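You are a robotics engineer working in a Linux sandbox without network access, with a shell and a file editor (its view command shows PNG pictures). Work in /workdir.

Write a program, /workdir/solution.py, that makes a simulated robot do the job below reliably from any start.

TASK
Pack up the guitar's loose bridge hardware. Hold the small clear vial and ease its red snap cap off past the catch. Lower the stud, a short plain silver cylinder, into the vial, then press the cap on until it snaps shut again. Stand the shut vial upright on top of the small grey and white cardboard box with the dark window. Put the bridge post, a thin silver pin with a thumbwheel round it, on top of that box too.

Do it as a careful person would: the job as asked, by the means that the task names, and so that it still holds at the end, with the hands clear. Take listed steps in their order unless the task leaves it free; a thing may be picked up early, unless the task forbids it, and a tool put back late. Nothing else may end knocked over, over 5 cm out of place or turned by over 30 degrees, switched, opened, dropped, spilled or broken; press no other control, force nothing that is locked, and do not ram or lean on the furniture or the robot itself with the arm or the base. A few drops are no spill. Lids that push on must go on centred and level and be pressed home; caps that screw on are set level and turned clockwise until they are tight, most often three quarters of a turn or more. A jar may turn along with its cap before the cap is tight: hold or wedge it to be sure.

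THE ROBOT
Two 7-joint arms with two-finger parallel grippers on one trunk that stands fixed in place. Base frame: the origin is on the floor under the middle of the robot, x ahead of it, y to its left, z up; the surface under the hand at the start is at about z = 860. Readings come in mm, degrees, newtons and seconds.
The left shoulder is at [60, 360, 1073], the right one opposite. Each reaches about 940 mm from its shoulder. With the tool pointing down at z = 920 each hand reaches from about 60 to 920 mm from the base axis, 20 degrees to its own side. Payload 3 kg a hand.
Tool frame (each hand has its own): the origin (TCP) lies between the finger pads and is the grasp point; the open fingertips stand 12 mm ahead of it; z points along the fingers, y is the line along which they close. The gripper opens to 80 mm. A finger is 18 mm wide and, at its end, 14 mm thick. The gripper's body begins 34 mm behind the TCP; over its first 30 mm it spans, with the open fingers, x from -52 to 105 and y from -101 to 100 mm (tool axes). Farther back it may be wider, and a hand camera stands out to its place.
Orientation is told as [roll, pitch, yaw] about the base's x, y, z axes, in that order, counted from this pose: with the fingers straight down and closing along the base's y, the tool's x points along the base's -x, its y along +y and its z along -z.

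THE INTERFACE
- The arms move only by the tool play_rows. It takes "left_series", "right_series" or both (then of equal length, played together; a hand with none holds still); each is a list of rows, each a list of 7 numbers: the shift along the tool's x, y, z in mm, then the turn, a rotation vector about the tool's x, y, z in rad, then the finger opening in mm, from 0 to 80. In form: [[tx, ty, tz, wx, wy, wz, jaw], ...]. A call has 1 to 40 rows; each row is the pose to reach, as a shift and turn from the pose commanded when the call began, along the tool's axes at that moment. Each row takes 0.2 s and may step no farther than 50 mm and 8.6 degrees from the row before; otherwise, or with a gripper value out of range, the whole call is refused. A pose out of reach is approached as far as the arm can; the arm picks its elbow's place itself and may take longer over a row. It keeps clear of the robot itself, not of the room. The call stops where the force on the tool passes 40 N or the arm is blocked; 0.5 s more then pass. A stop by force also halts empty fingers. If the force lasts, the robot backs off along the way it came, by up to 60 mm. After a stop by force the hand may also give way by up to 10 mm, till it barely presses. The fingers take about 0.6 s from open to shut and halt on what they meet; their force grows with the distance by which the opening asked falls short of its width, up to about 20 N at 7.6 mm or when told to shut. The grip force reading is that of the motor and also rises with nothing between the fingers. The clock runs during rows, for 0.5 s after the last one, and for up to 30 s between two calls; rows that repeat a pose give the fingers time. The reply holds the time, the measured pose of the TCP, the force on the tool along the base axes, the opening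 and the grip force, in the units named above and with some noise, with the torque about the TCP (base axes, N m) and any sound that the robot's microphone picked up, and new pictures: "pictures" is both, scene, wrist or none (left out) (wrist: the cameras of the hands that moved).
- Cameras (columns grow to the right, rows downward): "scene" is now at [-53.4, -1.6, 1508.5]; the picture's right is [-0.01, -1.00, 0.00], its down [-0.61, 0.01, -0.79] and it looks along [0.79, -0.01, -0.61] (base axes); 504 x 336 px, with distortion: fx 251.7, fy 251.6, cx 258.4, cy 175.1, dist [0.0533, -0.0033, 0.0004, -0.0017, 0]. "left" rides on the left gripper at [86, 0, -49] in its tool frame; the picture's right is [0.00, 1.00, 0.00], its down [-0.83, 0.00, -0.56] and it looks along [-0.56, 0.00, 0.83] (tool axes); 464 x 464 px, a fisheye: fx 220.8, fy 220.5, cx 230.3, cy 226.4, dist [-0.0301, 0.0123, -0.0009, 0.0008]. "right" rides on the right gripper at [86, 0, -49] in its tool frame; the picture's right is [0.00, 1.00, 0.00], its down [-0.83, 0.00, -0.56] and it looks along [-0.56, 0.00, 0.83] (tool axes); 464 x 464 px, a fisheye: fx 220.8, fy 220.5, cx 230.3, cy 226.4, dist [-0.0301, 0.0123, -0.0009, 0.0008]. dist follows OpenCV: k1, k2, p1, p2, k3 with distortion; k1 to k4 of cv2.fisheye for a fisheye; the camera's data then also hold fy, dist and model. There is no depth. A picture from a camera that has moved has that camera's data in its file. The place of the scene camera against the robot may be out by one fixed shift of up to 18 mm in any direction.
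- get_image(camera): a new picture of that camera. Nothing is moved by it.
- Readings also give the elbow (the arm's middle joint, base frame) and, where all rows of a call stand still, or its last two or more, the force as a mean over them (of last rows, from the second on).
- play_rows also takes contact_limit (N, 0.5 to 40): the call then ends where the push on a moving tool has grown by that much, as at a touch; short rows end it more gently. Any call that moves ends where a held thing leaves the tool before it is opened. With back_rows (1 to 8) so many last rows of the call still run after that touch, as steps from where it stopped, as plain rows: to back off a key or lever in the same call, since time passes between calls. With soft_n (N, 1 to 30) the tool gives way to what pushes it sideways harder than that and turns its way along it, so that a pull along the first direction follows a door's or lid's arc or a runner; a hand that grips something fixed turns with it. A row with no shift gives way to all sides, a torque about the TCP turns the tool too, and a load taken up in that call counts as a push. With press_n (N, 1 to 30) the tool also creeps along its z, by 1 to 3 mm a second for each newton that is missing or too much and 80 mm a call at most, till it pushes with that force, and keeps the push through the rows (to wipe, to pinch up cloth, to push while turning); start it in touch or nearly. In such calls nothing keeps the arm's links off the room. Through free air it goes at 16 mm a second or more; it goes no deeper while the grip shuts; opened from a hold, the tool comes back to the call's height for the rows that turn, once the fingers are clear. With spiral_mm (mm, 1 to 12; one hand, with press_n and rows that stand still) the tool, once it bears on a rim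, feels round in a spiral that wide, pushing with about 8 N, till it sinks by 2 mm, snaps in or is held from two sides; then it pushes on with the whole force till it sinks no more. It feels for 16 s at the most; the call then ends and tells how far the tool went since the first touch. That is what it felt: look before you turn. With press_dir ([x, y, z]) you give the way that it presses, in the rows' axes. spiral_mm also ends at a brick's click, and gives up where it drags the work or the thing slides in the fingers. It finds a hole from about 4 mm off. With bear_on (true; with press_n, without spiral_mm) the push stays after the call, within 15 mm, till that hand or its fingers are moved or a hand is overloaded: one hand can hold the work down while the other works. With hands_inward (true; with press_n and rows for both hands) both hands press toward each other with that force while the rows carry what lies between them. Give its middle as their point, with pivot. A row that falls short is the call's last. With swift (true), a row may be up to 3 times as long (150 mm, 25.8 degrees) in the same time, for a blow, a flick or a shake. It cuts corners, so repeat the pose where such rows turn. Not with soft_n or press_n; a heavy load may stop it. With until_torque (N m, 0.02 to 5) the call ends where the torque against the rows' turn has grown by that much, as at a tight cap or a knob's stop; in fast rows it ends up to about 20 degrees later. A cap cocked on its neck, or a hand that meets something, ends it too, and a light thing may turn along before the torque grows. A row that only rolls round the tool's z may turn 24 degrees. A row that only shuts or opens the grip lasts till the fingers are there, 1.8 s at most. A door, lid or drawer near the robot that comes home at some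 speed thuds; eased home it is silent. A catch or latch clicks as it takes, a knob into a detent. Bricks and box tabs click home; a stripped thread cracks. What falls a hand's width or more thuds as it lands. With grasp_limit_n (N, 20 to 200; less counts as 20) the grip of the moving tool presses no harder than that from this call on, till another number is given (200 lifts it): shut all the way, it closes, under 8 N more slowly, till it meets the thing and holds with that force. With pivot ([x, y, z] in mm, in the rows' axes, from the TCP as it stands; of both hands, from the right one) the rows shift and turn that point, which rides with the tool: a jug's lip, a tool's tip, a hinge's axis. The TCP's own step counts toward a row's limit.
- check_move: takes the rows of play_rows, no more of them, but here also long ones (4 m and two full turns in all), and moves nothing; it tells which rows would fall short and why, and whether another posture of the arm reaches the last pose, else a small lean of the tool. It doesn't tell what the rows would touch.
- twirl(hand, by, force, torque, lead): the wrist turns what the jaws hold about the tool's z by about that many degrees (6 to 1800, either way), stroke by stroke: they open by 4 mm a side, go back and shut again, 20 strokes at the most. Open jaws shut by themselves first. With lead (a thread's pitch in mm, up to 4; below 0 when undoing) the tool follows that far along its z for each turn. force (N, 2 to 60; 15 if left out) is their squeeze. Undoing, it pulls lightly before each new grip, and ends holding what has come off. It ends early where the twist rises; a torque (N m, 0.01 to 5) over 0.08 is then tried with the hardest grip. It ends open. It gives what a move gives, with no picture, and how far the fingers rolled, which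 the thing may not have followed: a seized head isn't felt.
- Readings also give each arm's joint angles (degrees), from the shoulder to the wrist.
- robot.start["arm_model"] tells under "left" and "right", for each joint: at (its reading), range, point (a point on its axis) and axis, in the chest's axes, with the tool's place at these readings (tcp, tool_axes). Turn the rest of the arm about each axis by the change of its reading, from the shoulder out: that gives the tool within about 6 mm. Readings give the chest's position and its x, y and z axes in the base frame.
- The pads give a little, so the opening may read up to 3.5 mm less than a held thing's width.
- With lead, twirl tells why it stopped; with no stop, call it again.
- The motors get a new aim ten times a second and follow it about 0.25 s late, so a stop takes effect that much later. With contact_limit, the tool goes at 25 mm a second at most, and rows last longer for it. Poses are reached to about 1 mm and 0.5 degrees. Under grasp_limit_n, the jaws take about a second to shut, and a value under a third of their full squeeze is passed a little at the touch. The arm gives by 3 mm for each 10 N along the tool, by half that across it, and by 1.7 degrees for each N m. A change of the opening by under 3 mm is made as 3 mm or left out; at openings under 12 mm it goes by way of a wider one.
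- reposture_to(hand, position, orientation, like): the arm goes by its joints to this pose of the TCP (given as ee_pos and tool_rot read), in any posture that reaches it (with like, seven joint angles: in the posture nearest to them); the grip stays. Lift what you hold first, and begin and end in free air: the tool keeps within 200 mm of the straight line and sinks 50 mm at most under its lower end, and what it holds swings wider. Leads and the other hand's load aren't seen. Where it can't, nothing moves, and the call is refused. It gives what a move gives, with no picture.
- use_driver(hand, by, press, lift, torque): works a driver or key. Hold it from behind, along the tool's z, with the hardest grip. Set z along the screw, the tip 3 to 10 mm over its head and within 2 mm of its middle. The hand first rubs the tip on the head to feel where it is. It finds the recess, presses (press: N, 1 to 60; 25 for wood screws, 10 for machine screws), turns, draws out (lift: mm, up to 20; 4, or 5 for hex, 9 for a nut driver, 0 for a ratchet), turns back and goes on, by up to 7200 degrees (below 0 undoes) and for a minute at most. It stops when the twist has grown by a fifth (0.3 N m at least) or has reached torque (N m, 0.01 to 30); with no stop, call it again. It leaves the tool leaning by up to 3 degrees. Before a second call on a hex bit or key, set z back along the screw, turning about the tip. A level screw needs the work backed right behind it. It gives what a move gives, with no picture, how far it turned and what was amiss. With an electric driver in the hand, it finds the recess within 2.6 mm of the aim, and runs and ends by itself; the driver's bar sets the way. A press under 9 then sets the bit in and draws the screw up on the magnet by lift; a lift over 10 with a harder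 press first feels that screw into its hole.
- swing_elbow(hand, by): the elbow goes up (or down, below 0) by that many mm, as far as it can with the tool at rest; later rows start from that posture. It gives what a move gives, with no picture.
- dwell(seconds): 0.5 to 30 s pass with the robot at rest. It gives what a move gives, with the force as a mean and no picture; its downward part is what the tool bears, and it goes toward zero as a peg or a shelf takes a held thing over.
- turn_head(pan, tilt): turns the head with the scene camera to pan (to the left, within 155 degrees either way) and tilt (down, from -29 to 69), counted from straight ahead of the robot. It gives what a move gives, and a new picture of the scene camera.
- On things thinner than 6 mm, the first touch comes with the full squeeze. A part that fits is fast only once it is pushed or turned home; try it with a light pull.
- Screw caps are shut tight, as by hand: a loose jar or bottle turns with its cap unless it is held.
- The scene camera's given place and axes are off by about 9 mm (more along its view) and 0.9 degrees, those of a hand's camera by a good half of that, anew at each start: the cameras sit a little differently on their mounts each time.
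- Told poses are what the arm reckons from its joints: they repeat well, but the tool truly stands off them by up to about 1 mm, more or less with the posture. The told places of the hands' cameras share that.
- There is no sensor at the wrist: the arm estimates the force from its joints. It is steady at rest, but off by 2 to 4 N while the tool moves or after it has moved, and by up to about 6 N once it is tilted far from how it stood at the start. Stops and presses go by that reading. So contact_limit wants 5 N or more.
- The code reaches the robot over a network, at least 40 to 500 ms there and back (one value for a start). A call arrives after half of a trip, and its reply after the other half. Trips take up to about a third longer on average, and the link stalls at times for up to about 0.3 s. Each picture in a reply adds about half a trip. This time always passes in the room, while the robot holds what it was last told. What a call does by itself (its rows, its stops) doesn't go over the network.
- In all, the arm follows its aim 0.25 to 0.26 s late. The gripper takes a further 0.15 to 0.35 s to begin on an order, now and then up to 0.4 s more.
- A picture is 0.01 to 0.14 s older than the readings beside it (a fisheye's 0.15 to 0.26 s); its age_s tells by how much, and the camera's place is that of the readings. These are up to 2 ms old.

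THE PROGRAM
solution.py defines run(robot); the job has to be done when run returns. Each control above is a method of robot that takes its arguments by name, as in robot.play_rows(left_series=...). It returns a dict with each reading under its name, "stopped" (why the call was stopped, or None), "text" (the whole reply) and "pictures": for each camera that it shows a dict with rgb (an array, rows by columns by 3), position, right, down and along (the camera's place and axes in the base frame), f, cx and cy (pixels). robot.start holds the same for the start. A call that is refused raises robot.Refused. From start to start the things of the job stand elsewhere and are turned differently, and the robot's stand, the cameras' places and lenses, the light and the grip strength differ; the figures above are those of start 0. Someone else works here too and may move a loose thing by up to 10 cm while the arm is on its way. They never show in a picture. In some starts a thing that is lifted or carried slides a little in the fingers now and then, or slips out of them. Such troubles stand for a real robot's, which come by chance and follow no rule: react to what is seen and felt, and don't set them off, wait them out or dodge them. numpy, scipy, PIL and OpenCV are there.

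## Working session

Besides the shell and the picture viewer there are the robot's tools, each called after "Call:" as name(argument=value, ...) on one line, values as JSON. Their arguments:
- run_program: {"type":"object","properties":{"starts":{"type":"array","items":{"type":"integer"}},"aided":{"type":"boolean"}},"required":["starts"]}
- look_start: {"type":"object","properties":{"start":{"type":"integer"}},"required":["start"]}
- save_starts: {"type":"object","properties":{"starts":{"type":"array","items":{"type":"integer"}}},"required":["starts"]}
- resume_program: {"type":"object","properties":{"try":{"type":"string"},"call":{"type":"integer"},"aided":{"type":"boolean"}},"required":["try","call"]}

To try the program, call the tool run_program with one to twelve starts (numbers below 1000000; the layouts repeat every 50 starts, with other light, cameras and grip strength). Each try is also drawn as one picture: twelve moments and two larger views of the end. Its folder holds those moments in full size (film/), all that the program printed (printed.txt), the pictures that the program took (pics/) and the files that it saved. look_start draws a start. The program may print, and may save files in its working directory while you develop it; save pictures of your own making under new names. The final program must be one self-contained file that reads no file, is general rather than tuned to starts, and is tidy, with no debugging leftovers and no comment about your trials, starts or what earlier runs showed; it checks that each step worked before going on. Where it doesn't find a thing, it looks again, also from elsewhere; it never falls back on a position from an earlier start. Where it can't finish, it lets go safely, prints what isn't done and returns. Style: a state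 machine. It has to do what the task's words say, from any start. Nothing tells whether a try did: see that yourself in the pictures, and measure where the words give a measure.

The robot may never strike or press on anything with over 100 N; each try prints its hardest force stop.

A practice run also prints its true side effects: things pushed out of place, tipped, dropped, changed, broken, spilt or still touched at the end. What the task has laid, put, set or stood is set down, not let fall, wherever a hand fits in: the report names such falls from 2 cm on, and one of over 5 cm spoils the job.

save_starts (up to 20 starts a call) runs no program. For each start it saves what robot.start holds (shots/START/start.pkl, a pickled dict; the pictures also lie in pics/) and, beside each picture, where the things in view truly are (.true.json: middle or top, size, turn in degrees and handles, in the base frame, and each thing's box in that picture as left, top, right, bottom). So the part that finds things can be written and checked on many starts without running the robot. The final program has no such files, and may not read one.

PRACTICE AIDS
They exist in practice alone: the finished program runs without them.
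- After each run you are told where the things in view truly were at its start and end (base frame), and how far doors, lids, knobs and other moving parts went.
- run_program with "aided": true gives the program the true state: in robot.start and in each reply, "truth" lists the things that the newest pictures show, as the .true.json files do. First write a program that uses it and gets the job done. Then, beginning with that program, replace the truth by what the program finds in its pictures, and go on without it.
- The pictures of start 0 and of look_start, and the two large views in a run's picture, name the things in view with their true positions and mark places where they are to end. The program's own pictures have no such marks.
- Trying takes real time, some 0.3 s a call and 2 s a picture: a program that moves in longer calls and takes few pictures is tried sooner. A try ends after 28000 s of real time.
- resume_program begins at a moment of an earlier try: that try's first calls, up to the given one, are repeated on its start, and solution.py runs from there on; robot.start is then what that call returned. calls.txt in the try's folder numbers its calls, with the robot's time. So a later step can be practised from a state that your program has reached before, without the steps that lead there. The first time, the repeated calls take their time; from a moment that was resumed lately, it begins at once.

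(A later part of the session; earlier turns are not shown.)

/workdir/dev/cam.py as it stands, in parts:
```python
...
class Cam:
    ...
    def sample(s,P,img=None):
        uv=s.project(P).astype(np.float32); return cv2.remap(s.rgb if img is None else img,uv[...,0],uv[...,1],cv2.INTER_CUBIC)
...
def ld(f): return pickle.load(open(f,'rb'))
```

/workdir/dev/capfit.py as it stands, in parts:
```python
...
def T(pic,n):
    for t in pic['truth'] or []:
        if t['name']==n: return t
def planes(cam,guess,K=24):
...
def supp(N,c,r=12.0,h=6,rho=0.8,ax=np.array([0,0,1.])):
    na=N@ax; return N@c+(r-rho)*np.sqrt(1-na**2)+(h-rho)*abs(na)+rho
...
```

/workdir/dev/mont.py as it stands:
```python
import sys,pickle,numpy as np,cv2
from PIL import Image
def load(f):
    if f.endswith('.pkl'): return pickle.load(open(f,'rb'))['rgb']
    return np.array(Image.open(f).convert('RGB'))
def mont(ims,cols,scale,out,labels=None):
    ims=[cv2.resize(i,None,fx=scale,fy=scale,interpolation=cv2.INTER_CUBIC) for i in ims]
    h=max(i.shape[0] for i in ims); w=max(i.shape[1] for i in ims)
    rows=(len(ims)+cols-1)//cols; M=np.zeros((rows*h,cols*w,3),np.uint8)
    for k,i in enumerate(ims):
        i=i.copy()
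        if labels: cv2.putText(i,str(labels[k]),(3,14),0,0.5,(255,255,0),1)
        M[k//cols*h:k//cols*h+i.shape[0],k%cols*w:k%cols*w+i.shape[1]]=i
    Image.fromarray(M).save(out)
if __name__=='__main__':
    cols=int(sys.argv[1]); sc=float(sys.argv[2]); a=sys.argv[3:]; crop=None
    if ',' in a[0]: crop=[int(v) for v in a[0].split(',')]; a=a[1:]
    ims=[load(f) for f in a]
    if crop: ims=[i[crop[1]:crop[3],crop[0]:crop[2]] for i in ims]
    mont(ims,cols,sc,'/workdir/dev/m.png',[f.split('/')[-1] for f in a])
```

Call:
run_program(starts=[7,8,9,10,11,12,13,14,15,16,17,18], aided=true)

```text
start 7: the program ran to its end; ended at 92 s after 54 calls; force stops 0; side effects: none; picture: runs/009_start7/film.png
truly, at the start (base frame, mm): fret wire vial middle [500.0, 100.0, 878.0], turned -90.0 degrees; tailpiece stud middle [797.0, -210.0, 868.0], turned -90.0 degrees; bridge box middle [748.0, -262.0, 876.0], turned -68.0 degrees; bridge post middle [505.0, 236.0, 867.0], turned 14.0 degrees; red vial cap middle [500.0, 100.0, 902.0], turned -90.0 degrees; unfinished guitar body middle [548.0, -340.0, 899.0], turned -95.0 degrees; green pencil middle [609.0, -467.0, 925.0], turned 121.0 degrees; caliper slider middle [684.0, 11.0, 867.0], slid to -0.0 (shut 0.0, open 110.0); vernier caliper middle [662.0, -42.0, 866.0], turned -106.0 degrees; cavity cover template middle [645.0, -50.0, 862.0], turned -90.0 degrees; drill chuck key middle [732.0, -351.0, 869.0], turned -180.0 degrees; small yellow screwdriver middle [743.0, -367.0, 866.0], turned 43.0 degrees; box flap middle [723.0, -203.0, 877.0], turned to -0.0 degrees (shut 0.0, open 150.0); amber screwdriver middle [764.0, -371.0, 868.0], turned 53.0 degrees; body routing template middle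 [470.0, -238.0, 868.0], turned -90.0 degrees; black centre punch middle [756.0, -424.0, 865.0], turned -123.0 degrees
truly, at the end (base frame, mm): fret wire vial middle [500.0, 100.0, 878.0], turned -90.0 degrees; tailpiece stud middle [797.0, -210.0, 868.0], turned -90.0 degrees; bridge box middle [748.0, -262.0, 876.0], turned -68.0 degrees; bridge post middle [505.0, 236.0, 867.0], turned 14.0 degrees; test box toggle switch middle [703.0, -130.0, 908.0], turned to 32.0 degrees (shut 32.0, open -32.0); box flap middle [723.0, -203.0, 877.0], turned to -0.0 degrees (shut 0.0, open 150.0); pickup test box middle [739.0, -103.0, 880.0], turned -122.0 degrees; test box level knob middle [752.0, -78.0, 903.0], turned to 0.0 degrees (shut 0.0, open 270.0); drill chuck key middle [732.0, -351.0, 869.0], turned -180.0 degrees; small yellow screwdriver middle [743.0, -367.0, 866.0], turned 43.0 degrees; vernier caliper middle [662.0, -42.0, 866.0], turned -106.0 degrees; cavity cover template middle [645.0, -50.0, 862.0], turned -90.0 degrees; amber screwdriver middle [764.0, -371.0, 868.0], turned 53.0 degrees; long steel ruler middle [922.0, -314.0, 886.0], turned -107.0 degrees; unfinished guitar body middle [548.0, -340.0, 899.0], turned -95.0 degrees; caliper slider middle [684.0, 11.0, 867.0], slid to -0.0 (shut 0.0, open 110.0)
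truly, parts that move: caliper slider slides from 0 (shut) to 110 (open) mm: -0 at the start, -0 to -0 on the way, -0 at the end; box flap turns from 0 (shut) to 150 (open) degrees: -0 at the start, -0 to -0 on the way, -0 at the end; middle bench drawer slides from 0 (shut) to 340 (open) mm: 0 at the start, 0 to 0 on the way, 0 at the end; test box toggle switch turns from 32 (shut) to -32 (open) degrees: 32 at the start, 32 to 32 on the way, 32 at the end; test box level knob turns from 0 (shut) to 270 (open) degrees: 0 at the start, 0 to 0 on the way, 0 at the end; ceiling spotlight switch turns from -28 (shut) to 28 (open) degrees: 28 at the start, 28 to 28 on the way, 28 at the end; bench lamp switch turns from -28 (shut) to 28 (open) degrees: 28 at the start, 28 to 28 on the way, 28 at the end

start 8: the program ran to its end; ended at 83 s after 54 calls; force stops 0; side effects: none; picture: runs/009_start8/film.png
truly, at the start (base frame, mm): fret wire vial middle [500.0, 50.0, 878.0], turned -90.0 degrees; tailpiece stud middle [797.0, -260.0, 868.0], turned -90.0 degrees; bridge box middle [748.0, -312.0, 876.0], turned -68.0 degrees; bridge post middle [462.0, 355.0, 867.0], turned -48.0 degrees; body routing template middle [470.0, -288.0, 868.0], turned -90.0 degrees; unfinished guitar body middle [548.0, -390.0, 899.0], turned -95.0 degrees; cavity cover template middle [645.0, -100.0, 862.0], turned -90.0 degrees; box flap middle [723.0, -253.0, 877.0], turned to -0.0 degrees (shut 0.0, open 150.0); red vial cap middle [500.0, 50.0, 902.0], turned -90.0 degrees; vernier caliper middle [662.0, -92.0, 866.0], turned -106.0 degrees; black humbucker pickup middle [820.0, 170.0, 869.0], turned -69.0 degrees; test box level knob middle [752.0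, -128.0, 903.0], turned to 0.0 degrees (shut 0.0, open 270.0); pickup test box middle [739.0, -153.0, 880.0], turned -122.0 degrees; green pencil middle [609.0, -517.0, 925.0], turned 121.0 degrees; maple headstock veneer middle [695.0, 330.0, 861.0], turned -93.0 degrees; caliper slider middle [684.0, -39.0, 867.0], slid to -0.0 (shut 0.0, open 110.0)
truly, at the end (base frame, mm): fret wire vial middle [500.0, 50.0, 878.0], turned -90.0 degrees; tailpiece stud middle [797.0, -260.0, 868.0], turned -90.0 degrees; bridge box middle [748.0, -312.0, 876.0], turned -68.0 degrees; bridge post middle [462.0, 355.0, 867.0], turned -48.0 degrees; test box toggle switch middle [703.0, -180.0, 908.0], turned to 32.0 degrees (shut 32.0, open -32.0); box flap middle [723.0, -253.0, 877.0], turned to -0.0 degrees (shut 0.0, open 150.0); pickup test box middle [739.0, -153.0, 880.0], turned -122.0 degrees; test box level knob middle [752.0, -128.0, 903.0], turned to 0.0 degrees (shut 0.0, open 270.0); drill chuck key middle [732.0, -401.0, 869.0], turned -180.0 degrees; small yellow screwdriver middle [743.0, -417.0, 866.0], turned 43.0 degrees; vernier caliper middle [662.0, -92.0, 866.0], turned -106.0 degrees; cavity cover template middle [645.0, -100.0, 862.0], turned -90.0 degrees; amber screwdriver middle [764.0, -421.0, 868.0], turned 53.0 degrees; long steel ruler middle [922.0, -364.0, 886.0], turned -107.0 degrees; unfinished guitar body middle [548.0, -390.0, 899.0], turned -95.0 degrees; caliper slider middle [684.0, -39.0, 867.0], slid to -0.0 (shut 0.0, open 110.0)
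truly, parts that move: box flap turns from 0 (shut) to 150 (open) degrees: -0 at the start, -0 to -0 on the way, -0 at the end; test box level knob turns from 0 (shut) to 270 (open) degrees: 0 at the start, 0 to 0 on the way, 0 at the end; caliper slider slides from 0 (shut) to 110 (open) mm: -0 at the start, -0 to -0 on the way, -0 at the end; middle bench drawer slides from 0 (shut) to 340 (open) mm: 0 at the start, 0 to 0 on the way, 0 at the end; test box toggle switch turns from 32 (shut) to -32 (open) degrees: 32 at the start, 32 to 32 on the way, 32 at the end; ceiling spotlight switch turns from -28 (shut) to 28 (open) degrees: 28 at the start, 28 to 28 on the way, 28 at the end

start 9: the program ran to its end; ended at 91 s after 54 calls; force stops 0; side effects: none; picture: runs/009_start9/film.png
truly, at the start (base frame, mm): fret wire vial middle [500.0, 50.0, 878.0], turned -90.0 degrees; tailpiece stud middle [797.0, -260.0, 868.0], turned -90.0 degrees; bridge box middle [748.0, -312.0, 876.0], turned -68.0 degrees; bridge post middle [410.0, 231.0, 867.0], turned -42.0 degrees; unfinished guitar body middle [548.0, -390.0, 899.0], turned -95.0 degrees; body routing template middle [471.0, -288.0, 868.0], turned -90.0 degrees; box flap middle [723.0, -253.0, 877.0], turned to -0.0 degrees (shut 0.0, open 150.0); red vial cap middle [500.0, 50.0, 902.0], turned -90.0 degrees; green pencil middle [609.0, -517.0, 925.0], turned 121.0 degrees; drill chuck key middle [732.0, -400.0, 869.0], turned -180.0 degrees; pickup test box middle [739.0, -153.0, 880.0], turned -122.0 degrees; test box level knob middle [752.0, -128.0, 903.0], turned to 0.0 degrees (shut 0.0, open 270.0); cavity cover template middle [645.0, -100.0, 862.0], turned -90.0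 degrees; small yellow screwdriver middle [743.0, -416.0, 866.0], turned 43.0 degrees; vernier caliper middle [662.0, -92.0, 866.0], turned -106.0 degrees; amber screwdriver middle [764.0, -420.0, 868.0], turned 53.0 degrees
truly, at the end (base frame, mm): fret wire vial middle [500.0, 50.0, 878.0], turned -90.0 degrees; tailpiece stud middle [797.0, -260.0, 868.0], turned -90.0 degrees; bridge box middle [748.0, -312.0, 876.0], turned -68.0 degrees; bridge post middle [410.0, 231.0, 867.0], turned -42.0 degrees; test box toggle switch middle [703.0, -180.0, 908.0], turned to 32.0 degrees (shut 32.0, open -32.0); box flap middle [723.0, -253.0, 877.0], turned to -0.0 degrees (shut 0.0, open 150.0); pickup test box middle [739.0, -153.0, 880.0], turned -122.0 degrees; test box level knob middle [752.0, -128.0, 903.0], turned to 0.0 degrees (shut 0.0, open 270.0); drill chuck key middle [732.0, -400.0, 869.0], turned -180.0 degrees; small yellow screwdriver middle [743.0, -416.0, 866.0], turned 43.0 degrees; vernier caliper middle [662.0, -92.0, 866.0], turned -106.0 degrees; cavity cover template middle [645.0, -100.0, 862.0], turned -90.0 degrees; amber screwdriver middle [764.0, -420.0, 868.0], turned 53.0 degrees; long steel ruler middle [922.0, -364.0, 886.0], turned -107.0 degrees; unfinished guitar body middle [548.0, -390.0, 899.0], turned -95.0 degrees; caliper slider middle [684.0, -39.0, 867.0], slid to -0.0 (shut 0.0, open 110.0)
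truly, parts that move: box flap turns from 0 (shut) to 150 (open) degrees: -0 at the start, -0 to -0 on the way, -0 at the end; test box level knob turns from 0 (shut) to 270 (open) degrees: 0 at the start, 0 to 0 on the way, 0 at the end; test box toggle switch turns from 32 (shut) to -32 (open) degrees: 32 at the start, 32 to 32 on the way, 32 at the end; caliper slider slides from 0 (shut) to 110 (open) mm: -0 at the start, -0 to -0 on the way, -0 at the end; middle bench drawer slides from 0 (shut) to 340 (open) mm: 0 at the start, 0 to 0 on the way, 0 at the end; ceiling spotlight switch turns from -28 (shut) to 28 (open) degrees: 28 at the start, 28 to 28 on the way, 28 at the end; bench lamp switch turns from -28 (shut) to 28 (open) degrees: 28 at the start, 28 to 28 on the way, 28 at the end

start 10: the program ran to its end; ended at 85 s after 54 calls; force stops 0; side effects: none; picture: runs/009_start10/film.png
truly, at the start (base frame, mm): fret wire vial middle [500.0, 100.0, 878.0], turned -90.0 degrees; tailpiece stud middle [797.0, -210.0, 868.0], turned -90.0 degrees; bridge box middle [748.0, -262.0, 876.0], turned -68.0 degrees; bridge post middle [597.0, 447.0, 867.0], turned 63.0 degrees; unfinished guitar body middle [548.0, -340.0, 899.0], turned -95.0 degrees; body routing template middle [470.0, -238.0, 868.0], turned -90.0 degrees; maple headstock veneer middle [695.0, 380.0, 861.0], turned -93.0 degrees; box flap middle [723.0, -203.0, 877.0], turned to -0.0 degrees (shut 0.0, open 150.0); test box level knob middle [752.0, -78.0, 903.0], turned to 0.0 degrees (shut 0.0, open 270.0); cavity cover template middle [645.0, -50.0, 862.0], turned -90.0 degrees; pickup test box middle [739.0, -103.0, 880.0], turned -122.0 degrees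; vernier caliper middle [662.0, -42.0, 866.0], turned -106.0 degrees; green pencil middle [609.0, -467.0, 925.0], turned 121.0 degrees; drill chuck key middle [732.0, -351.0, 869.0], turned -180.0 degrees; glue brush middle [800.0, 420.0, 867.0], turned -77.0 degrees; red vial cap middle [500.0, 100.0, 902.0], turned -90.0 degrees
truly, at the end (base frame, mm): fret wire vial middle [500.0, 100.0, 878.0], turned -90.0 degrees; tailpiece stud middle [797.0, -210.0, 868.0], turned -90.0 degrees; bridge box middle [748.0, -262.0, 876.0], turned -68.0 degrees; bridge post middle [597.0, 447.0, 867.0], turned 63.0 degrees; test box toggle switch middle [703.0, -130.0, 908.0], turned to 32.0 degrees (shut 32.0, open -32.0); box flap middle [723.0, -203.0, 877.0], turned to -0.0 degrees (shut 0.0, open 150.0); pickup test box middle [739.0, -103.0, 880.0], turned -122.0 degrees; test box level knob middle [752.0, -78.0, 903.0], turned to 0.0 degrees (shut 0.0, open 270.0); drill chuck key middle [732.0, -351.0, 869.0], turned -180.0 degrees; small yellow screwdriver middle [743.0, -367.0, 866.0], turned 43.0 degrees; vernier caliper middle [662.0, -42.0, 866.0], turned -106.0 degrees; cavity cover template middle [645.0, -50.0, 862.0], turned -90.0 degrees; amber screwdriver middle [764.0, -371.0, 868.0], turned 53.0 degrees; long steel ruler middle [922.0, -314.0, 886.0], turned -107.0 degrees; unfinished guitar body middle [548.0, -340.0, 899.0], turned -95.0 degrees; caliper slider middle [684.0, 11.0, 867.0], slid to -0.0 (shut 0.0, open 110.0)
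truly, parts that move: box flap turns from 0 (shut) to 150 (open) degrees: -0 at the start, -0 to -0 on the way, -0 at the end; test box level knob turns from 0 (shut) to 270 (open) degrees: 0 at the start, 0 to 0 on the way, 0 at the end; test box toggle switch turns from 32 (shut) to -32 (open) degrees: 32 at the start, 32 to 32 on the way, 32 at the end; caliper slider slides from 0 (shut) to 110 (open) mm: -0 at the start, -0 to -0 on the way, -0 at the end; middle bench drawer slides from 0 (shut) to 340 (open) mm: 0 at the start, 0 to 0 on the way, 0 at the end

start 11: the program ran to its end; ended at 88 s after 53 calls; force stops 0; side effects: none; picture: runs/009_start11/film.png
truly, at the start (base frame, mm): fret wire vial middle [450.0, 50.0, 878.0], turned -90.0 degrees; tailpiece stud middle [747.0, -260.0, 868.0], turned -90.0 degrees; bridge box middle [698.0, -312.0, 876.0], turned -68.0 degrees; bridge post middle [542.0, 405.0, 867.0], turned 174.0 degrees; test box toggle switch middle [653.0, -180.0, 908.0], turned to 32.0 degrees (shut 32.0, open -32.0); box flap middle [673.0, -253.0, 877.0], turned to -0.0 degrees (shut 0.0, open 150.0); unfinished guitar body middle [498.0, -390.0, 899.0], turned -95.0 degrees; test box level knob middle [702.0, -128.0, 903.0], turned to 0.0 degrees (shut 0.0, open 270.0); maple headstock veneer middle [645.0, 330.0, 861.0], turned -93.0 degrees; pickup test box middle [689.0, -153.0, 880.0], turned -122.0 degrees; body routing template middle [421.0, -288.0, 868.0], turned -90.0 degrees; cavity cover template middle [595.0, -100.0, 862.0], turned -90.0 degrees; drill chuck key middle [682.0, -400.0, 869.0], turned -180.0 degrees; vernier caliper middle [612.0, -92.0, 866.0], turned -106.0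 degrees; green pencil middle [559.0, -517.0, 925.0], turned 121.0 degrees; small yellow screwdriver middle [693.0, -416.0, 866.0], turned 43.0 degrees
truly, at the end (base frame, mm): fret wire vial middle [450.0, 50.0, 878.0], turned -90.0 degrees; tailpiece stud middle [747.0, -260.0, 868.0], turned -90.0 degrees; bridge box middle [698.0, -312.0, 876.0], turned -68.0 degrees; bridge post middle [542.0, 405.0, 867.0], turned 174.0 degrees; test box toggle switch middle [653.0, -180.0, 908.0], turned to 32.0 degrees (shut 32.0, open -32.0); box flap middle [673.0, -253.0, 877.0], turned to -0.0 degrees (shut 0.0, open 150.0); pickup test box middle [689.0, -153.0, 880.0], turned -122.0 degrees; test box level knob middle [702.0, -128.0, 903.0], turned to 0.0 degrees (shut 0.0, open 270.0); drill chuck key middle [682.0, -400.0, 869.0], turned -180.0 degrees; small yellow screwdriver middle [693.0, -416.0, 866.0], turned 43.0 degrees; vernier caliper middle [612.0, -92.0, 866.0], turned -106.0 degrees; cavity cover template middle [595.0, -100.0, 862.0], turned -90.0 degrees; amber screwdriver middle [714.0, -420.0, 868.0], turned 53.0 degrees; long steel ruler middle [872.0, -364.0, 886.0], turned -107.0 degrees; unfinished guitar body middle [498.0, -390.0, 899.0], turned -95.0 degrees; caliper slider middle [634.0, -39.0, 867.0], slid to -0.0 (shut 0.0, open 110.0)
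truly, parts that move: test box toggle switch turns from 32 (shut) to -32 (open) degrees: 32 at the start, 32 to 32 on the way, 32 at the end; box flap turns from 0 (shut) to 150 (open) degrees: -0 at the start, -0 to -0 on the way, -0 at the end; test box level knob turns from 0 (shut) to 270 (open) degrees: 0 at the start, 0 to 0 on the way, 0 at the end; caliper slider slides from 0 (shut) to 110 (open) mm: -0 at the start, -0 to -0 on the way, -0 at the end; middle bench drawer slides from 0 (shut) to 340 (open) mm: 0 at the start, 0 to 0 on the way, 0 at the end

start 12: the program ran to its end; ended at 85 s after 54 calls; force stops 0; side effects: none; picture: runs/009_start12/film.png
truly, at the start (base frame, mm): fret wire vial middle [450.0, 50.0, 878.0], turned -90.0 degrees; tailpiece stud middle [747.0, -260.0, 868.0], turned -90.0 degrees; bridge box middle [698.0, -312.0, 876.0], turned -68.0 degrees; bridge post middle [467.0, 199.0, 867.0], turned -12.0 degrees; red vial cap middle [450.0, 50.0, 902.0], turned -90.0 degrees; unfinished guitar body middle [498.0, -390.0, 899.0], turned -95.0 degrees; green pencil middle [559.0, -517.0, 925.0], turned 121.0 degrees; caliper slider middle [634.0, -39.0, 867.0], slid to -0.0 (shut 0.0, open 110.0); body routing template middle [420.0, -288.0, 868.0], turned -90.0 degrees; vernier caliper middle [612.0, -92.0, 866.0], turned -106.0 degrees; cavity cover template middle [595.0, -100.0, 862.0], turned -90.0 degrees; box flap middle [673.0, -253.0, 877.0], turned to -0.0 degrees (shut 0.0, open 150.0); drill chuck key middle [682.0, -401.0, 869.0], turned -180.0 degrees; small yellow screwdriver middle [693.0, -417.0, 866.0], turned 43.0 degrees; amber screwdriver middle [714.0, -421.0, 868.0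], turned 53.0 degrees; black humbucker pickup middle [770.0, 170.0, 869.0], turned -69.0 degrees
truly, at the end (base frame, mm): fret wire vial middle [450.0, 50.0, 878.0], turned -90.0 degrees; tailpiece stud middle [747.0, -260.0, 868.0], turned -90.0 degrees; bridge box middle [698.0, -312.0, 876.0], turned -68.0 degrees; bridge post middle [467.0, 199.0, 867.0], turned -12.0 degrees; test box toggle switch middle [653.0, -180.0, 908.0], turned to 32.0 degrees (shut 32.0, open -32.0); box flap middle [673.0, -253.0, 877.0], turned to -0.0 degrees (shut 0.0, open 150.0); pickup test box middle [689.0, -153.0, 880.0], turned -122.0 degrees; test box level knob middle [702.0, -128.0, 903.0], turned to 0.0 degrees (shut 0.0, open 270.0); drill chuck key middle [682.0, -401.0, 869.0], turned -180.0 degrees; small yellow screwdriver middle [693.0, -417.0, 866.0], turned 43.0 degrees; vernier caliper middle [612.0, -92.0, 866.0], turned -106.0 degrees; cavity cover template middle [595.0, -100.0, 862.0], turned -90.0 degrees; amber screwdriver middle [714.0, -421.0, 868.0], turned 53.0 degrees; long steel ruler middle [872.0, -364.0, 886.0], turned -107.0 degrees; unfinished guitar body middle [498.0, -390.0, 899.0], turned -95.0 degrees; caliper slider middle [634.0, -39.0, 867.0], slid to -0.0 (shut 0.0, open 110.0)
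truly, parts that move: caliper slider slides from 0 (shut) to 110 (open) mm: -0 at the start, -0 to -0 on the way, -0 at the end; box flap turns from 0 (shut) to 150 (open) degrees: -0 at the start, -0 to -0 on the way, -0 at the end; middle bench drawer slides from 0 (shut) to 340 (open) mm: 0 at the start, 0 to 0 on the way, 0 at the end; test box toggle switch turns from 32 (shut) to -32 (open) degrees: 32 at the start, 32 to 32 on the way, 32 at the end; test box level knob turns from 0 (shut) to 270 (open) degrees: 0 at the start, 0 to 0 on the way, 0 at the end; ceiling spotlight switch turns from -28 (shut) to 28 (open) degrees: 28 at the start, 28 to 28 on the way, 28 at the end; bench lamp switch turns from -28 (shut) to 28 (open) degrees: 28 at the start, 28 to 28 on the way, 28 at the end

start 13: the program ran to its end; ended at 95 s after 54 calls; force stops 0; side effects: none; picture: runs/009_start13/film.png
truly, at the start (base frame, mm): fret wire vial middle [450.0, 50.0, 878.0], turned -90.0 degrees; tailpiece stud middle [747.0, -260.0, 868.0], turned -90.0 degrees; bridge box middle [698.0, -312.0, 876.0], turned -68.0 degrees; bridge post middle [431.0, 99.0, 867.0], turned 94.0 degrees; unfinished guitar body middle [498.0, -390.0, 899.0], turned -95.0 degrees; green pencil middle [559.0, -517.0, 925.0], turned 121.0 degrees; red vial cap middle [450.0, 50.0, 902.0], turned -90.0 degrees; drill chuck key middle [682.0, -401.0, 869.0], turned -180.0 degrees; box flap middle [673.0, -253.0, 877.0], turned to -0.0 degrees (shut 0.0, open 150.0); small yellow screwdriver middle [693.0, -417.0, 866.0], turned 43.0 degrees; amber screwdriver middle [714.0, -421.0, 868.0], turned 53.0 degrees; black centre punch middle [706.0, -474.0,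 865.0], turned -123.0 degrees; body routing template middle [420.0, -288.0, 868.0], turned -90.0 degrees; caliper slider middle [634.0, -39.0, 867.0], slid to -0.0 (shut 0.0, open 110.0); green set square middle [726.0, -611.0, 908.0], turned -134.0 degrees; maple headstock veneer middle [645.0, 330.0, 861.0], turned -93.0 degrees
truly, at the end (base frame, mm): fret wire vial middle [450.0, 50.0, 878.0], turned -90.0 degrees; tailpiece stud middle [747.0, -260.0, 868.0], turned -90.0 degrees; bridge box middle [698.0, -312.0, 876.0], turned -68.0 degrees; bridge post middle [431.0, 99.0, 867.0], turned 94.0 degrees; test box toggle switch middle [653.0, -180.0, 908.0], turned to 32.0 degrees (shut 32.0, open -32.0); box flap middle [673.0, -253.0, 877.0], turned to -0.0 degrees (shut 0.0, open 150.0); pickup test box middle [689.0, -153.0, 880.0], turned -122.0 degrees; test box level knob middle [702.0, -128.0, 903.0], turned to 0.0 degrees (shut 0.0, open 270.0); drill chuck key middle [682.0, -401.0, 869.0], turned -180.0 degrees; small yellow screwdriver middle [693.0, -417.0, 866.0], turned 43.0 degrees; vernier caliper middle [612.0, -92.0, 866.0], turned -106.0 degrees; cavity cover template middle [595.0, -100.0, 862.0], turned -90.0 degrees; amber screwdriver middle [714.0, -421.0, 868.0], turned 53.0 degrees; long steel ruler middle [872.0, -364.0, 886.0], turned -107.0 degrees; unfinished guitar body middle [498.0, -390.0, 899.0], turned -95.0 degrees; caliper slider middle [634.0, -39.0, 867.0], slid to -0.0 (shut 0.0, open 110.0)
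truly, parts that move: box flap turns from 0 (shut) to 150 (open) degrees: -0 at the start, -0 to -0 on the way, -0 at the end; caliper slider slides from 0 (shut) to 110 (open) mm: -0 at the start, -0 to -0 on the way, -0 at the end; test box toggle switch turns from 32 (shut) to -32 (open) degrees: 32 at the start, 32 to 32 on the way, 32 at the end; test box level knob turns from 0 (shut) to 270 (open) degrees: 0 at the start, 0 to 0 on the way, 0 at the end; middle bench drawer slides from 0 (shut) to 340 (open) mm: 0 at the start, 0 to 0 on the way, 0 at the end; ceiling spotlight switch turns from -28 (shut) to 28 (open) degrees: 28 at the start, 28 to 28 on the way, 28 at the end; bench lamp switch turns from -28 (shut) to 28 (open) degrees: 28 at the start, 28 to 28 on the way, 28 at the end

start 14: the program ran to its end; ended at 80 s after 53 calls; force stops 0; side effects: none; picture: runs/009_start14/film.png
truly, at the start (base frame, mm): fret wire vial middle [500.0, 150.0, 878.0], turned -90.0 degrees; tailpiece stud middle [797.0, -160.0, 868.0], turned -90.0 degrees; bridge box middle [748.0, -212.0, 876.0], turned -68.0 degrees; bridge post middle [583.0, 304.0, 867.0], turned 42.0 degrees; unfinished guitar body middle [548.0, -290.0, 899.0], turned -95.0 degrees; red vial cap middle [500.0, 150.0, 902.0], turned -90.0 degrees; maple headstock veneer middle [695.0, 430.0, 861.0], turned -93.0 degrees; body routing template middle [471.0, -188.0, 868.0], turned -90.0 degrees; box flap middle [723.0, -153.0, 877.0], turned to -0.0 degrees (shut 0.0, open 150.0); green pencil middle [609.0, -417.0, 925.0], turned 121.0 degrees; test box level knob middle [752.0, -28.0, 903.0], turned to 0.0 degrees (shut 0.0, open 270.0); pickup test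 box middle [739.0, -53.0, 880.0], turned -122.0 degrees; cavity cover template middle [645.0, 0.0, 862.0], turned -90.0 degrees; drill chuck key middle [732.0, -300.0, 869.0], turned -180.0 degrees; black humbucker pickup middle [820.0, 270.0, 869.0], turned -69.0 degrees; glue brush middle [800.0, 471.0, 867.0], turned -77.0 degrees
truly, at the end (base frame, mm): fret wire vial middle [500.0, 150.0, 878.0], turned -90.0 degrees; tailpiece stud middle [797.0, -160.0, 868.0], turned -90.0 degrees; bridge box middle [748.0, -212.0, 876.0], turned -68.0 degrees; bridge post middle [583.0, 304.0, 867.0], turned 42.0 degrees; test box toggle switch middle [703.0, -80.0, 908.0], turned to 32.0 degrees (shut 32.0, open -32.0); box flap middle [723.0, -153.0, 877.0], turned to -0.0 degrees (shut 0.0, open 150.0); pickup test box middle [739.0, -53.0, 880.0], turned -122.0 degrees; test box level knob middle [752.0, -28.0, 903.0], turned to 0.0 degrees (shut 0.0, open 270.0); drill chuck key middle [732.0, -300.0, 869.0], turned -180.0 degrees; small yellow screwdriver middle [743.0, -316.0, 866.0], turned 43.0 degrees; vernier caliper middle [662.0, 8.0, 866.0], turned -106.0 degrees; cavity cover template middle [645.0, 0.0, 862.0], turned -90.0 degrees; amber screwdriver middle [764.0, -320.0, 868.0], turned 53.0 degrees; long steel ruler middle [922.0, -264.0, 886.0], turned -107.0 degrees; unfinished guitar body middle [548.0, -290.0, 899.0], turned -95.0 degrees; caliper slider middle [684.0, 61.0, 867.0], slid to -0.0 (shut 0.0, open 110.0)
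truly, parts that move: box flap turns from 0 (shut) to 150 (open) degrees: -0 at the start, -0 to -0 on the way, -0 at the end; test box level knob turns from 0 (shut) to 270 (open) degrees: 0 at the start, 0 to 0 on the way, 0 at the end; middle bench drawer slides from 0 (shut) to 340 (open) mm: 0 at the start, 0 to 0 on the way, 0 at the end; test box toggle switch turns from 32 (shut) to -32 (open) degrees: 32 at the start, 32 to 32 on the way, 32 at the end; caliper slider slides from 0 (shut) to 110 (open) mm: -0 at the start, -0 to -0 on the way, -0 at the end

start 15: the program ran to its end; ended at 89 s after 53 calls; force stops 0; side effects: none; picture: runs/009_start15/film.png
truly, at the start (base frame, mm): fret wire vial middle [550.0, 100.0, 878.0], turned -90.0 degrees; tailpiece stud middle [847.0, -210.0, 868.0], turned -90.0 degrees; bridge box middle [798.0, -262.0, 876.0], turned -68.0 degrees; bridge post middle [629.0, 139.0, 867.0], turned 158.0 degrees; unfinished guitar body middle [598.0, -340.0, 899.0], turned -95.0 degrees; maple headstock veneer middle [745.0, 380.0, 861.0], turned -93.0 degrees; red vial cap middle [550.0, 100.0, 902.0], turned -90.0 degrees; green pencil middle [659.0, -467.0, 925.0], turned 121.0 degrees; body routing template middle [521.0, -238.0, 868.0], turned -90.0 degrees; black humbucker pickup middle [870.0, 220.0, 869.0], turned -69.0 degrees; glue brush middle [850.0, 421.0, 867.0], turned -77.0 degrees; drill chuck key middle [782.0, -350.0, 869.0], turned -180.0 degrees; box flap middle [773.0, -203.0, 877.0], turned to -0.0 degrees (shut 0.0, open 150.0); small yellow screwdriver middle [793.0, -366.0, 866.0], turned 43.0 degrees; caliper slider middle [734.0, 11.0, 867.0], slid to -0.0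 (shut 0.0, open 110.0); amber screwdriver middle [814.0, -370.0, 868.0], turned 53.0 degrees
truly, at the end (base frame, mm): fret wire vial middle [550.0, 100.0, 878.0], turned -90.0 degrees; tailpiece stud middle [847.0, -210.0, 868.0], turned -90.0 degrees; bridge box middle [798.0, -262.0, 876.0], turned -68.0 degrees; bridge post middle [629.0, 139.0, 867.0], turned 158.0 degrees; test box toggle switch middle [753.0, -130.0, 908.0], turned to 32.0 degrees (shut 32.0, open -32.0); box flap middle [773.0, -203.0, 877.0], turned to -0.0 degrees (shut 0.0, open 150.0); pickup test box middle [789.0, -103.0, 880.0], turned -122.0 degrees; test box level knob middle [802.0, -78.0, 903.0], turned to 0.0 degrees (shut 0.0, open 270.0); drill chuck key middle [782.0, -350.0, 869.0], turned -180.0 degrees; small yellow screwdriver middle [793.0, -366.0, 866.0], turned 43.0 degrees; vernier caliper middle [712.0, -42.0, 866.0], turned -106.0 degrees; cavity cover template middle [695.0, -50.0, 862.0], turned -90.0 degrees; amber screwdriver middle [814.0, -370.0, 868.0], turned 53.0 degrees; long steel ruler middle [972.0, -314.0, 886.0], turned -107.0 degrees; unfinished guitar body middle [598.0, -340.0, 899.0], turned -95.0 degrees; caliper slider middle [734.0, 11.0, 867.0], slid to -0.0 (shut 0.0, open 110.0)
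truly, parts that move: box flap turns from 0 (shut) to 150 (open) degrees: -0 at the start, -0 to -0 on the way, -0 at the end; caliper slider slides from 0 (shut) to 110 (open) mm: -0 at the start, -0 to -0 on the way, -0 at the end; middle bench drawer slides from 0 (shut) to 340 (open) mm: 0 at the start, 0 to 0 on the way, 0 at the end; test box toggle switch turns from 32 (shut) to -32 (open) degrees: 32 at the start, 32 to 32 on the way, 32 at the end; test box level knob turns from 0 (shut) to 270 (open) degrees: 0 at the start, 0 to 0 on the way, 0 at the end

start 16: the program ran to its end; ended at 78 s after 53 calls; force stops 0; side effects: none; picture: runs/009_start16/film.png
truly, at the start (base frame, mm): fret wire vial middle [500.0, 100.0, 878.0], turned -90.0 degrees; tailpiece stud middle [797.0, -210.0, 868.0], turned -90.0 degrees; bridge box middle [748.0, -262.0, 876.0], turned -68.0 degrees; bridge post middle [397.0, 292.0, 867.0], turned -147.0 degrees; red vial cap middle [500.0, 100.0, 902.0], turned -90.0 degrees; unfinished guitar body middle [548.0, -340.0, 899.0], turned -95.0 degrees; body routing template middle [470.0, -238.0, 868.0], turned -90.0 degrees; green pencil middle [609.0, -467.0, 925.0], turned 121.0 degrees; maple headstock veneer middle [695.0, 380.0, 861.0], turned -93.0 degrees; box flap middle [723.0, -203.0, 877.0], turned to -0.0 degrees (shut 0.0, open 150.0); caliper slider middle [684.0, 11.0, 867.0], slid to -0.0 (shut 0.0, open 110.0); drill chuck key middle [732.0, -351.0, 869.0], turned -180.0 degrees; cavity cover template middle [645.0, -50.0, 862.0], turned -90.0 degrees; small yellow screwdriver middle [743.0, -367.0, 866.0], turned 43.0 degrees; pickup test box middle [739.0, -103.0,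 880.0], turned -122.0 degrees; vernier caliper middle [662.0, -42.0, 866.0], turned -106.0 degrees
truly, at the end (base frame, mm): fret wire vial middle [500.0, 100.0, 878.0], turned -90.0 degrees; tailpiece stud middle [797.0, -210.0, 868.0], turned -90.0 degrees; bridge box middle [748.0, -262.0, 876.0], turned -68.0 degrees; bridge post middle [397.0, 292.0, 867.0], turned -147.0 degrees; test box toggle switch middle [703.0, -130.0, 908.0], turned to 32.0 degrees (shut 32.0, open -32.0); box flap middle [723.0, -203.0, 877.0], turned to -0.0 degrees (shut 0.0, open 150.0); pickup test box middle [739.0, -103.0, 880.0], turned -122.0 degrees; test box level knob middle [752.0, -78.0, 903.0], turned to 0.0 degrees (shut 0.0, open 270.0); drill chuck key middle [732.0, -351.0, 869.0], turned -180.0 degrees; small yellow screwdriver middle [743.0, -367.0, 866.0], turned 43.0 degrees; vernier caliper middle [662.0, -42.0, 866.0], turned -106.0 degrees; cavity cover template middle [645.0, -50.0, 862.0], turned -90.0 degrees; amber screwdriver middle [764.0, -371.0, 868.0], turned 53.0 degrees; long steel ruler middle [922.0, -314.0, 886.0], turned -107.0 degrees; unfinished guitar body middle [548.0, -340.0, 899.0], turned -95.0 degrees; caliper slider middle [684.0, 11.0, 867.0], slid to -0.0 (shut 0.0, open 110.0)
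truly, parts that move: box flap turns from 0 (shut) to 150 (open) degrees: -0 at the start, -0 to -0 on the way, -0 at the end; caliper slider slides from 0 (shut) to 110 (open) mm: -0 at the start, -0 to -0 on the way, -0 at the end; middle bench drawer slides from 0 (shut) to 340 (open) mm: 0 at the start, 0 to 0 on the way, 0 at the end; test box toggle switch turns from 32 (shut) to -32 (open) degrees: 32 at the start, 32 to 32 on the way, 32 at the end; test box level knob turns from 0 (shut) to 270 (open) degrees: 0 at the start, 0 to 0 on the way, 0 at the end; ceiling spotlight switch turns from -28 (shut) to 28 (open) degrees: 28 at the start, 28 to 28 on the way, 28 at the end; bench lamp switch turns from -28 (shut) to 28 (open) degrees: 28 at the start, 28 to 28 on the way, 28 at the end

start 17: the program ran to its end; ended at 87 s after 54 calls; force stops 0; side effects: none; picture: runs/009_start17/film.png
truly, at the start (base frame, mm): fret wire vial middle [500.0, 100.0, 878.0], turned -90.0 degrees; tailpiece stud middle [797.0, -210.0, 868.0], turned -90.0 degrees; bridge box middle [748.0, -262.0, 876.0], turned -68.0 degrees; bridge post middle [460.0, 171.0, 867.0], turned -49.0 degrees; red vial cap middle [500.0, 100.0, 902.0], turned -90.0 degrees; unfinished guitar body middle [548.0, -340.0, 899.0], turned -95.0 degrees; body routing template middle [471.0, -238.0, 868.0], turned -90.0 degrees; green pencil middle [609.0, -467.0, 925.0], turned 121.0 degrees; caliper slider middle [684.0, 11.0, 867.0], slid to -0.0 (shut 0.0, open 110.0); maple headstock veneer middle [695.0, 380.0, 861.0], turned -93.0 degrees; vernier caliper middle [662.0, -42.0, 866.0], turned -106.0 degrees; cavity cover template middle [645.0, -50.0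, 862.0], turned -90.0 degrees; black humbucker pickup middle [820.0, 220.0, 869.0], turned -69.0 degrees; box flap middle [723.0, -203.0, 877.0], turned to -0.0 degrees (shut 0.0, open 150.0); drill chuck key middle [732.0, -350.0, 869.0], turned -180.0 degrees; small yellow screwdriver middle [743.0, -366.0, 866.0], turned 43.0 degrees
truly, at the end (base frame, mm): fret wire vial middle [500.0, 100.0, 878.0], turned -90.0 degrees; tailpiece stud middle [797.0, -210.0, 868.0], turned -90.0 degrees; bridge box middle [748.0, -262.0, 876.0], turned -68.0 degrees; bridge post middle [460.0, 171.0, 867.0], turned -49.0 degrees; test box toggle switch middle [703.0, -130.0, 908.0], turned to 32.0 degrees (shut 32.0, open -32.0); box flap middle [723.0, -203.0, 877.0], turned to -0.0 degrees (shut 0.0, open 150.0); pickup test box middle [739.0, -103.0, 880.0], turned -122.0 degrees; test box level knob middle [752.0, -78.0, 903.0], turned to 0.0 degrees (shut 0.0, open 270.0); drill chuck key middle [732.0, -350.0, 869.0], turned -180.0 degrees; small yellow screwdriver middle [743.0, -366.0, 866.0], turned 43.0 degrees; vernier caliper middle [662.0, -42.0, 866.0], turned -106.0 degrees; cavity cover template middle [645.0, -50.0, 862.0], turned -90.0 degrees; amber screwdriver middle [764.0, -370.0, 868.0], turned 53.0 degrees; long steel ruler middle [922.0, -314.0, 886.0], turned -107.0 degrees; unfinished guitar body middle [548.0, -340.0, 899.0], turned -95.0 degrees; caliper slider middle [684.0, 11.0, 867.0], slid to -0.0 (shut 0.0, open 110.0)
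truly, parts that move: caliper slider slides from 0 (shut) to 110 (open) mm: -0 at the start, -0 to -0 on the way, -0 at the end; box flap turns from 0 (shut) to 150 (open) degrees: -0 at the start, -0 to -0 on the way, -0 at the end; middle bench drawer slides from 0 (shut) to 340 (open) mm: 0 at the start, 0 to 0 on the way, 0 at the end; test box toggle switch turns from 32 (shut) to -32 (open) degrees: 32 at the start, 32 to 32 on the way, 32 at the end; test box level knob turns from 0 (shut) to 270 (open) degrees: 0 at the start, 0 to 0 on the way, 0 at the end

start 18: the program ran to its end; ended at 81 s after 53 calls; force stops 0; side effects: none; picture: runs/009_start18/film.png
truly, at the start (base frame, mm): fret wire vial middle [500.0, 100.0, 878.0], turned -90.0 degrees; tailpiece stud middle [797.0, -210.0, 868.0], turned -90.0 degrees; bridge box middle [748.0, -262.0, 876.0], turned -68.0 degrees; bridge post middle [573.0, 106.0, 867.0], turned 31.0 degrees; unfinished guitar body middle [548.0, -340.0, 899.0], turned -95.0 degrees; green pencil middle [609.0, -467.0, 925.0], turned 121.0 degrees; red vial cap middle [500.0, 100.0, 902.0], turned -90.0 degrees; body routing template middle [471.0, -238.0, 868.0], turned -90.0 degrees; drill chuck key middle [732.0, -350.0, 869.0], turned -180.0 degrees; caliper slider middle [684.0, 11.0, 867.0], slid to -0.0 (shut 0.0, open 110.0); small yellow screwdriver middle [743.0, -366.0, 866.0], turned 43.0 degrees; box flap middle [723.0, -203.0, 877.0], turned to -0.0 degrees (shut 0.0, open 150.0); amber screwdriver middle [764.0, -370.0, 868.0], turned 53.0 degrees; vernier caliper middle [662.0, -42.0, 866.0], turned -106.0 degrees; cavity cover template middle [645.0, -50.0, 862.0],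 turned -90.0 degrees; black centre punch middle [757.0, -423.0, 865.0], turned -123.0 degrees
truly, at the end (base frame, mm): fret wire vial middle [500.0, 100.0, 878.0], turned -90.0 degrees; tailpiece stud middle [797.0, -210.0, 868.0], turned -90.0 degrees; bridge box middle [748.0, -262.0, 876.0], turned -68.0 degrees; bridge post middle [573.0, 106.0, 867.0], turned 31.0 degrees; test box toggle switch middle [703.0, -130.0, 908.0], turned to 32.0 degrees (shut 32.0, open -32.0); box flap middle [723.0, -203.0, 877.0], turned to -0.0 degrees (shut 0.0, open 150.0); pickup test box middle [739.0, -103.0, 880.0], turned -122.0 degrees; test box level knob middle [752.0, -78.0, 903.0], turned to 0.0 degrees (shut 0.0, open 270.0); drill chuck key middle [732.0, -350.0, 869.0], turned -180.0 degrees; small yellow screwdriver middle [743.0, -366.0, 866.0], turned 43.0 degrees; vernier caliper middle [662.0, -42.0, 866.0], turned -106.0 degrees; cavity cover template middle [645.0, -50.0, 862.0], turned -90.0 degrees; amber screwdriver middle [764.0, -370.0, 868.0], turned 53.0 degrees; long steel ruler middle [922.0, -314.0, 886.0], turned -107.0 degrees; unfinished guitar body middle [548.0, -340.0, 899.0], turned -95.0 degrees; caliper slider middle [684.0, 11.0, 867.0], slid to -0.0 (shut 0.0, open 110.0)
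truly, parts that move: caliper slider slides from 0 (shut) to 110 (open) mm: -0 at the start, -0 to -0 on the way, -0 at the end; box flap turns from 0 (shut) to 150 (open) degrees: -0 at the start, -0 to -0 on the way, -0 at the end; middle bench drawer slides from 0 (shut) to 340 (open) mm: 0 at the start, 0 to 0 on the way, 0 at the end; test box toggle switch turns from 32 (shut) to -32 (open) degrees: 32 at the start, 32 to 32 on the way, 32 at the end; test box level knob turns from 0 (shut) to 270 (open) degrees: 0 at the start, 0 to 0 on the way, 0 at the end
```

```bash
cd /workdir/dev; cat ../runs/009_start*/printed.txt | head; ls ../runs/009_start7 | tr '\n' ' '; cat > capba.py <<'E'
from capfit import *
out={}
for s in range(7,19):
    for hand in ('right','left'):
        V=[]
        for f in sorted(glob.glob(f'../runs/009_start{s}/*cap{hand[0].upper()}.pkl')):
            pic=ld(f); t=T(pic,'red vial cap'); cam=Cam(pic); c=np.array(t['centre'])
            N=planes(cam,c)
            if N is None: continue
            V.append((f[-12:],pic,cam,N))
        def res(x,free):
            out=[]
            for f,pic,cam,N in V:
                Rt=pic['R']; dR=Rot.from_rotvec(Rt@np.radians(x[3:6])).as_matrix()
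                d=np.linalg.norm(c-cam.c)
                cc=c+(np.array([x[8],x[9],0]) if free else 0)
                out.append(supp(N@dR.T,cc-cam.c-Rt@x[:3],12.2+x[6],6.15+x[7])/np.hypot(d/220*1.0,0.7))
            return np.concatenate(out+[x[:3]/4,x[3:6]/0.4,x[6:8]/0.5,x[8:]/50])
        o=least_squares(res,np.zeros(10),args=(1,),loss='soft_l1',f_scale=0.5)
        out[s,hand]=o.x
        print(s,hand,len(V),o.x,'rms',np.sqrt((o.fun[:-10].reshape(len(V),-1)**2).mean(1)), np.array([pic['R'].T@(cam.c-pic['p'])-[86,0,-49] for f,pic,cam,N in V]).std(0))
pickle.dump(out,open('capba.pkl','wb'))
E
python3 capba.py
```

```text
00_surveyL.pkl 01_surveyL.pkl 02_surveyL.pkl 03_capL.pkl 04_capL.pkl 05_capL.pkl 06_capL.pkl 07_post1000.pkl 08_post960.pkl 09_post960.pkl 10_post930.pkl 11_postpre.pkl 12_postpre45.pkl 13_postpre.pkl 14_posthigh.pkl 15_capR.pkl 16_capR.pkl 17_capR.pkl 18_capR.pkl 19_box.pkl 20_stud990.pkl 21_stud950.pkl 22_studpre.pkl 23_box.pkl calls.txt film film.png pics printed.txt solution.py 7 right 4 [-4.65 -5.06  6.13 -0.02  0.12  0.01  0.36 -0.69  0.6   0.48] rms [0.24 0.31 0.96 0.19] [0.37 0.56 0.11]
7 left 4 [ 3.6  -0.42 -0.43 -0.09  0.06 -0.09  0.   -0.19 -0.36 -0.18] rms [0.21 1.3  0.26 0.2 ] [0.49 0.35 0.17]
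8 right 4 [-3.13  5.46 -2.51  0.03 -0.18  0.    0.28 -0.62  0.35  0.78] rms [0.26 0.3  0.92 0.22] [0.52 0.76 0.06]
8 left 4 [ 3.36 -3.65 -1.23 -0.01  0.53  0.1  -0.09 -0.21 -0.97 -0.27] rms [0.41 0.17 0.15 0.25] [0.44 0.42 0.18]
9 right 4 [-1.67 -0.63 -1.59  0.33 -0.07 -0.06  0.43 -1.25 -0.2   1.19] rms [0.22 0.37 1.55 0.21] [0.5  0.66 0.14]
9 left 4 [-1.77 -0.79 -5.81 -0.14  0.09  0.17  0.21 -0.11 -0.19  0.39] rms [0.22 0.21 0.26 0.3 ] [0.29 0.54 0.22]
10 right 4 [ 1.18 -5.43 -5.45  0.13  0.07 -0.07  0.13 -0.09 -0.85  0.46] rms [0.29 0.31 0.36 0.24] [0.94 0.86 0.28]
10 left 4 [-1.57  0.83 -1.22 -0.11  0.35  0.03  0.09 -0.17 -0.27 -0.73] rms [0.34 0.24 0.17 0.23] [0.63 0.51 0.09]
11 right 4 [-4.2  -0.37  3.44  0.27  0.02  0.11  0.49 -0.8   0.7   0.35] rms [0.25 0.31 1.12 0.37] [0.71 0.43 0.09]
11 left 4 [-2.32  2.83  6.02 -0.33  0.02  0.27  0.09 -0.12  0.05  0.77] rms [0.23 0.2  0.2  0.29] [0.32 0.45 0.07]
12 right 4 [ 8.43  3.62 -2.67 -0.07 -0.14 -0.02  0.49 -1.32  1.73 -0.05] rms [0.26 0.38 3.55 0.29] [0.92 0.56 0.08]
12 left 4 [ 1.2   3.98 -1.92 -0.    0.05  0.02 -0.16 -0.3  -0.27  0.53] rms [0.28 0.17 0.23 0.25] [0.6  0.74 0.15]
13 right 4 [ 6.73 -1.09 -7.13  0.04 -0.06  0.    0.58 -0.91 -0.95 -0.24] rms [0.23 0.36 1.88 0.23] [0.62 0.56 0.18]
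13 left 4 [-5.03  3.24  3.49 -0.11  0.03 -0.12  0.21 -0.14  1.09 -1.03] rms [0.19 0.24 0.21 0.38] [0.51 0.46 0.13]
14 right 4 [ 2.2  -3.4  -2.28  0.12  0.12  0.09  0.55 -1.31  0.95 -0.11] rms [0.27 0.34 2.41 0.26] [0.66 0.63 0.14]
14 left 4 [-9.48 -2.42  4.36  0.01  0.27 -0.07  0.31 -0.09 -0.04  0.59] rms [0.41 0.25 0.14 0.19] [0.58 0.33 0.12]
15 right 4 [-6.72 -0.94  5.68 -0.11  0.3  -0.11  0.1  -0.1   0.23  1.17] rms [0.58 0.33 0.18 0.24] [0.71 0.8  0.11]
15 left 4 [ 0.18  5.91  3.43  0.01  0.22  0.14  0.08 -0.09 -0.78 -0.71] rms [0.33 0.26 0.14 0.3 ] [0.52 0.57 0.11]
16 right 4 [ 1.35  5.73 -3.48  0.02  0.03  0.18  0.26 -0.54  0.5  -0.33] rms [0.26 0.36 0.79 0.27] [0.83 0.76 0.14]
16 left 4 [-3.03 -0.55 -2.71  0.04 -0.11  0.13 -0.   -0.18  0.34  0.66] rms [0.22 0.21 0.13 0.22] [0.7  0.45 0.16]
17 right 4 [ 6.11  2.1  -5.95 -0.19 -0.59 -0.04  0.51 -0.65 -1.04  0.51] rms [0.27 0.39 1.48 0.24] [0.74 0.72 0.16]
17 left 4 [ 5.63  2.14 -3.05 -0.19  0.14 -0.03  0.06 -0.07  0.41  0.02] rms [0.22 0.21 0.17 0.25] [0.42 0.4  0.14]
18 right 4 [-2.07  2.65 -5.05 -0.27 -0.27 -0.13  0.35 -0.2  -0.81 -0.06] rms [0.39 0.38 0.36 0.23] [0.92 0.84 0.21]
18 left 4 [-2.95  1.73  1.23 -0.02  0.2   0.05  0.02 -0.23  0.54 -0.82] rms [0.32 0.22 0.16 0.3 ] [0.67 0.61 0.22]
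```

```bash
cd /workdir/dev; cat > crop.py <<'E'
from capfit import *
from mont import mont
def crop(f,name,mm=25,size=130):
    pic=ld(f); cam=Cam(pic); t=T(pic,name)
    if t is None: return np.zeros((size,size,3),np.uint8)
    c=np.array(t['centre']); a=c-cam.c; a/=np.linalg.norm(a); e1=np.cross(cam.R[:,1],a); e1/=np.linalg.norm(e1); e2=np.cross(a,e1)
    g=np.linspace(-mm,mm,size); return cam.sample(c+g[None,:,None]*e1+g[:,None,None]*e2)
if __name__=='__main__':
    name=sys.argv[1]; cols=int(sys.argv[2]); fs=sys.argv[3:]
    mont([crop(f,name) for f in fs],cols,1,'m.png')
E
python3 crop.py 'red vial cap' 12 ../runs/009_start{7..18}/17*.pkl ../runs/009_start{7..18}/03*.pkl; cp m.png m2.png
python3 crop.py 'bridge post' 11 $(for s in {7..18}; do ls ../runs/009_start$s/{00,01,02,07,08,09,10,11,12,13,14}*.pkl; done)
```

```text
(no output)
```

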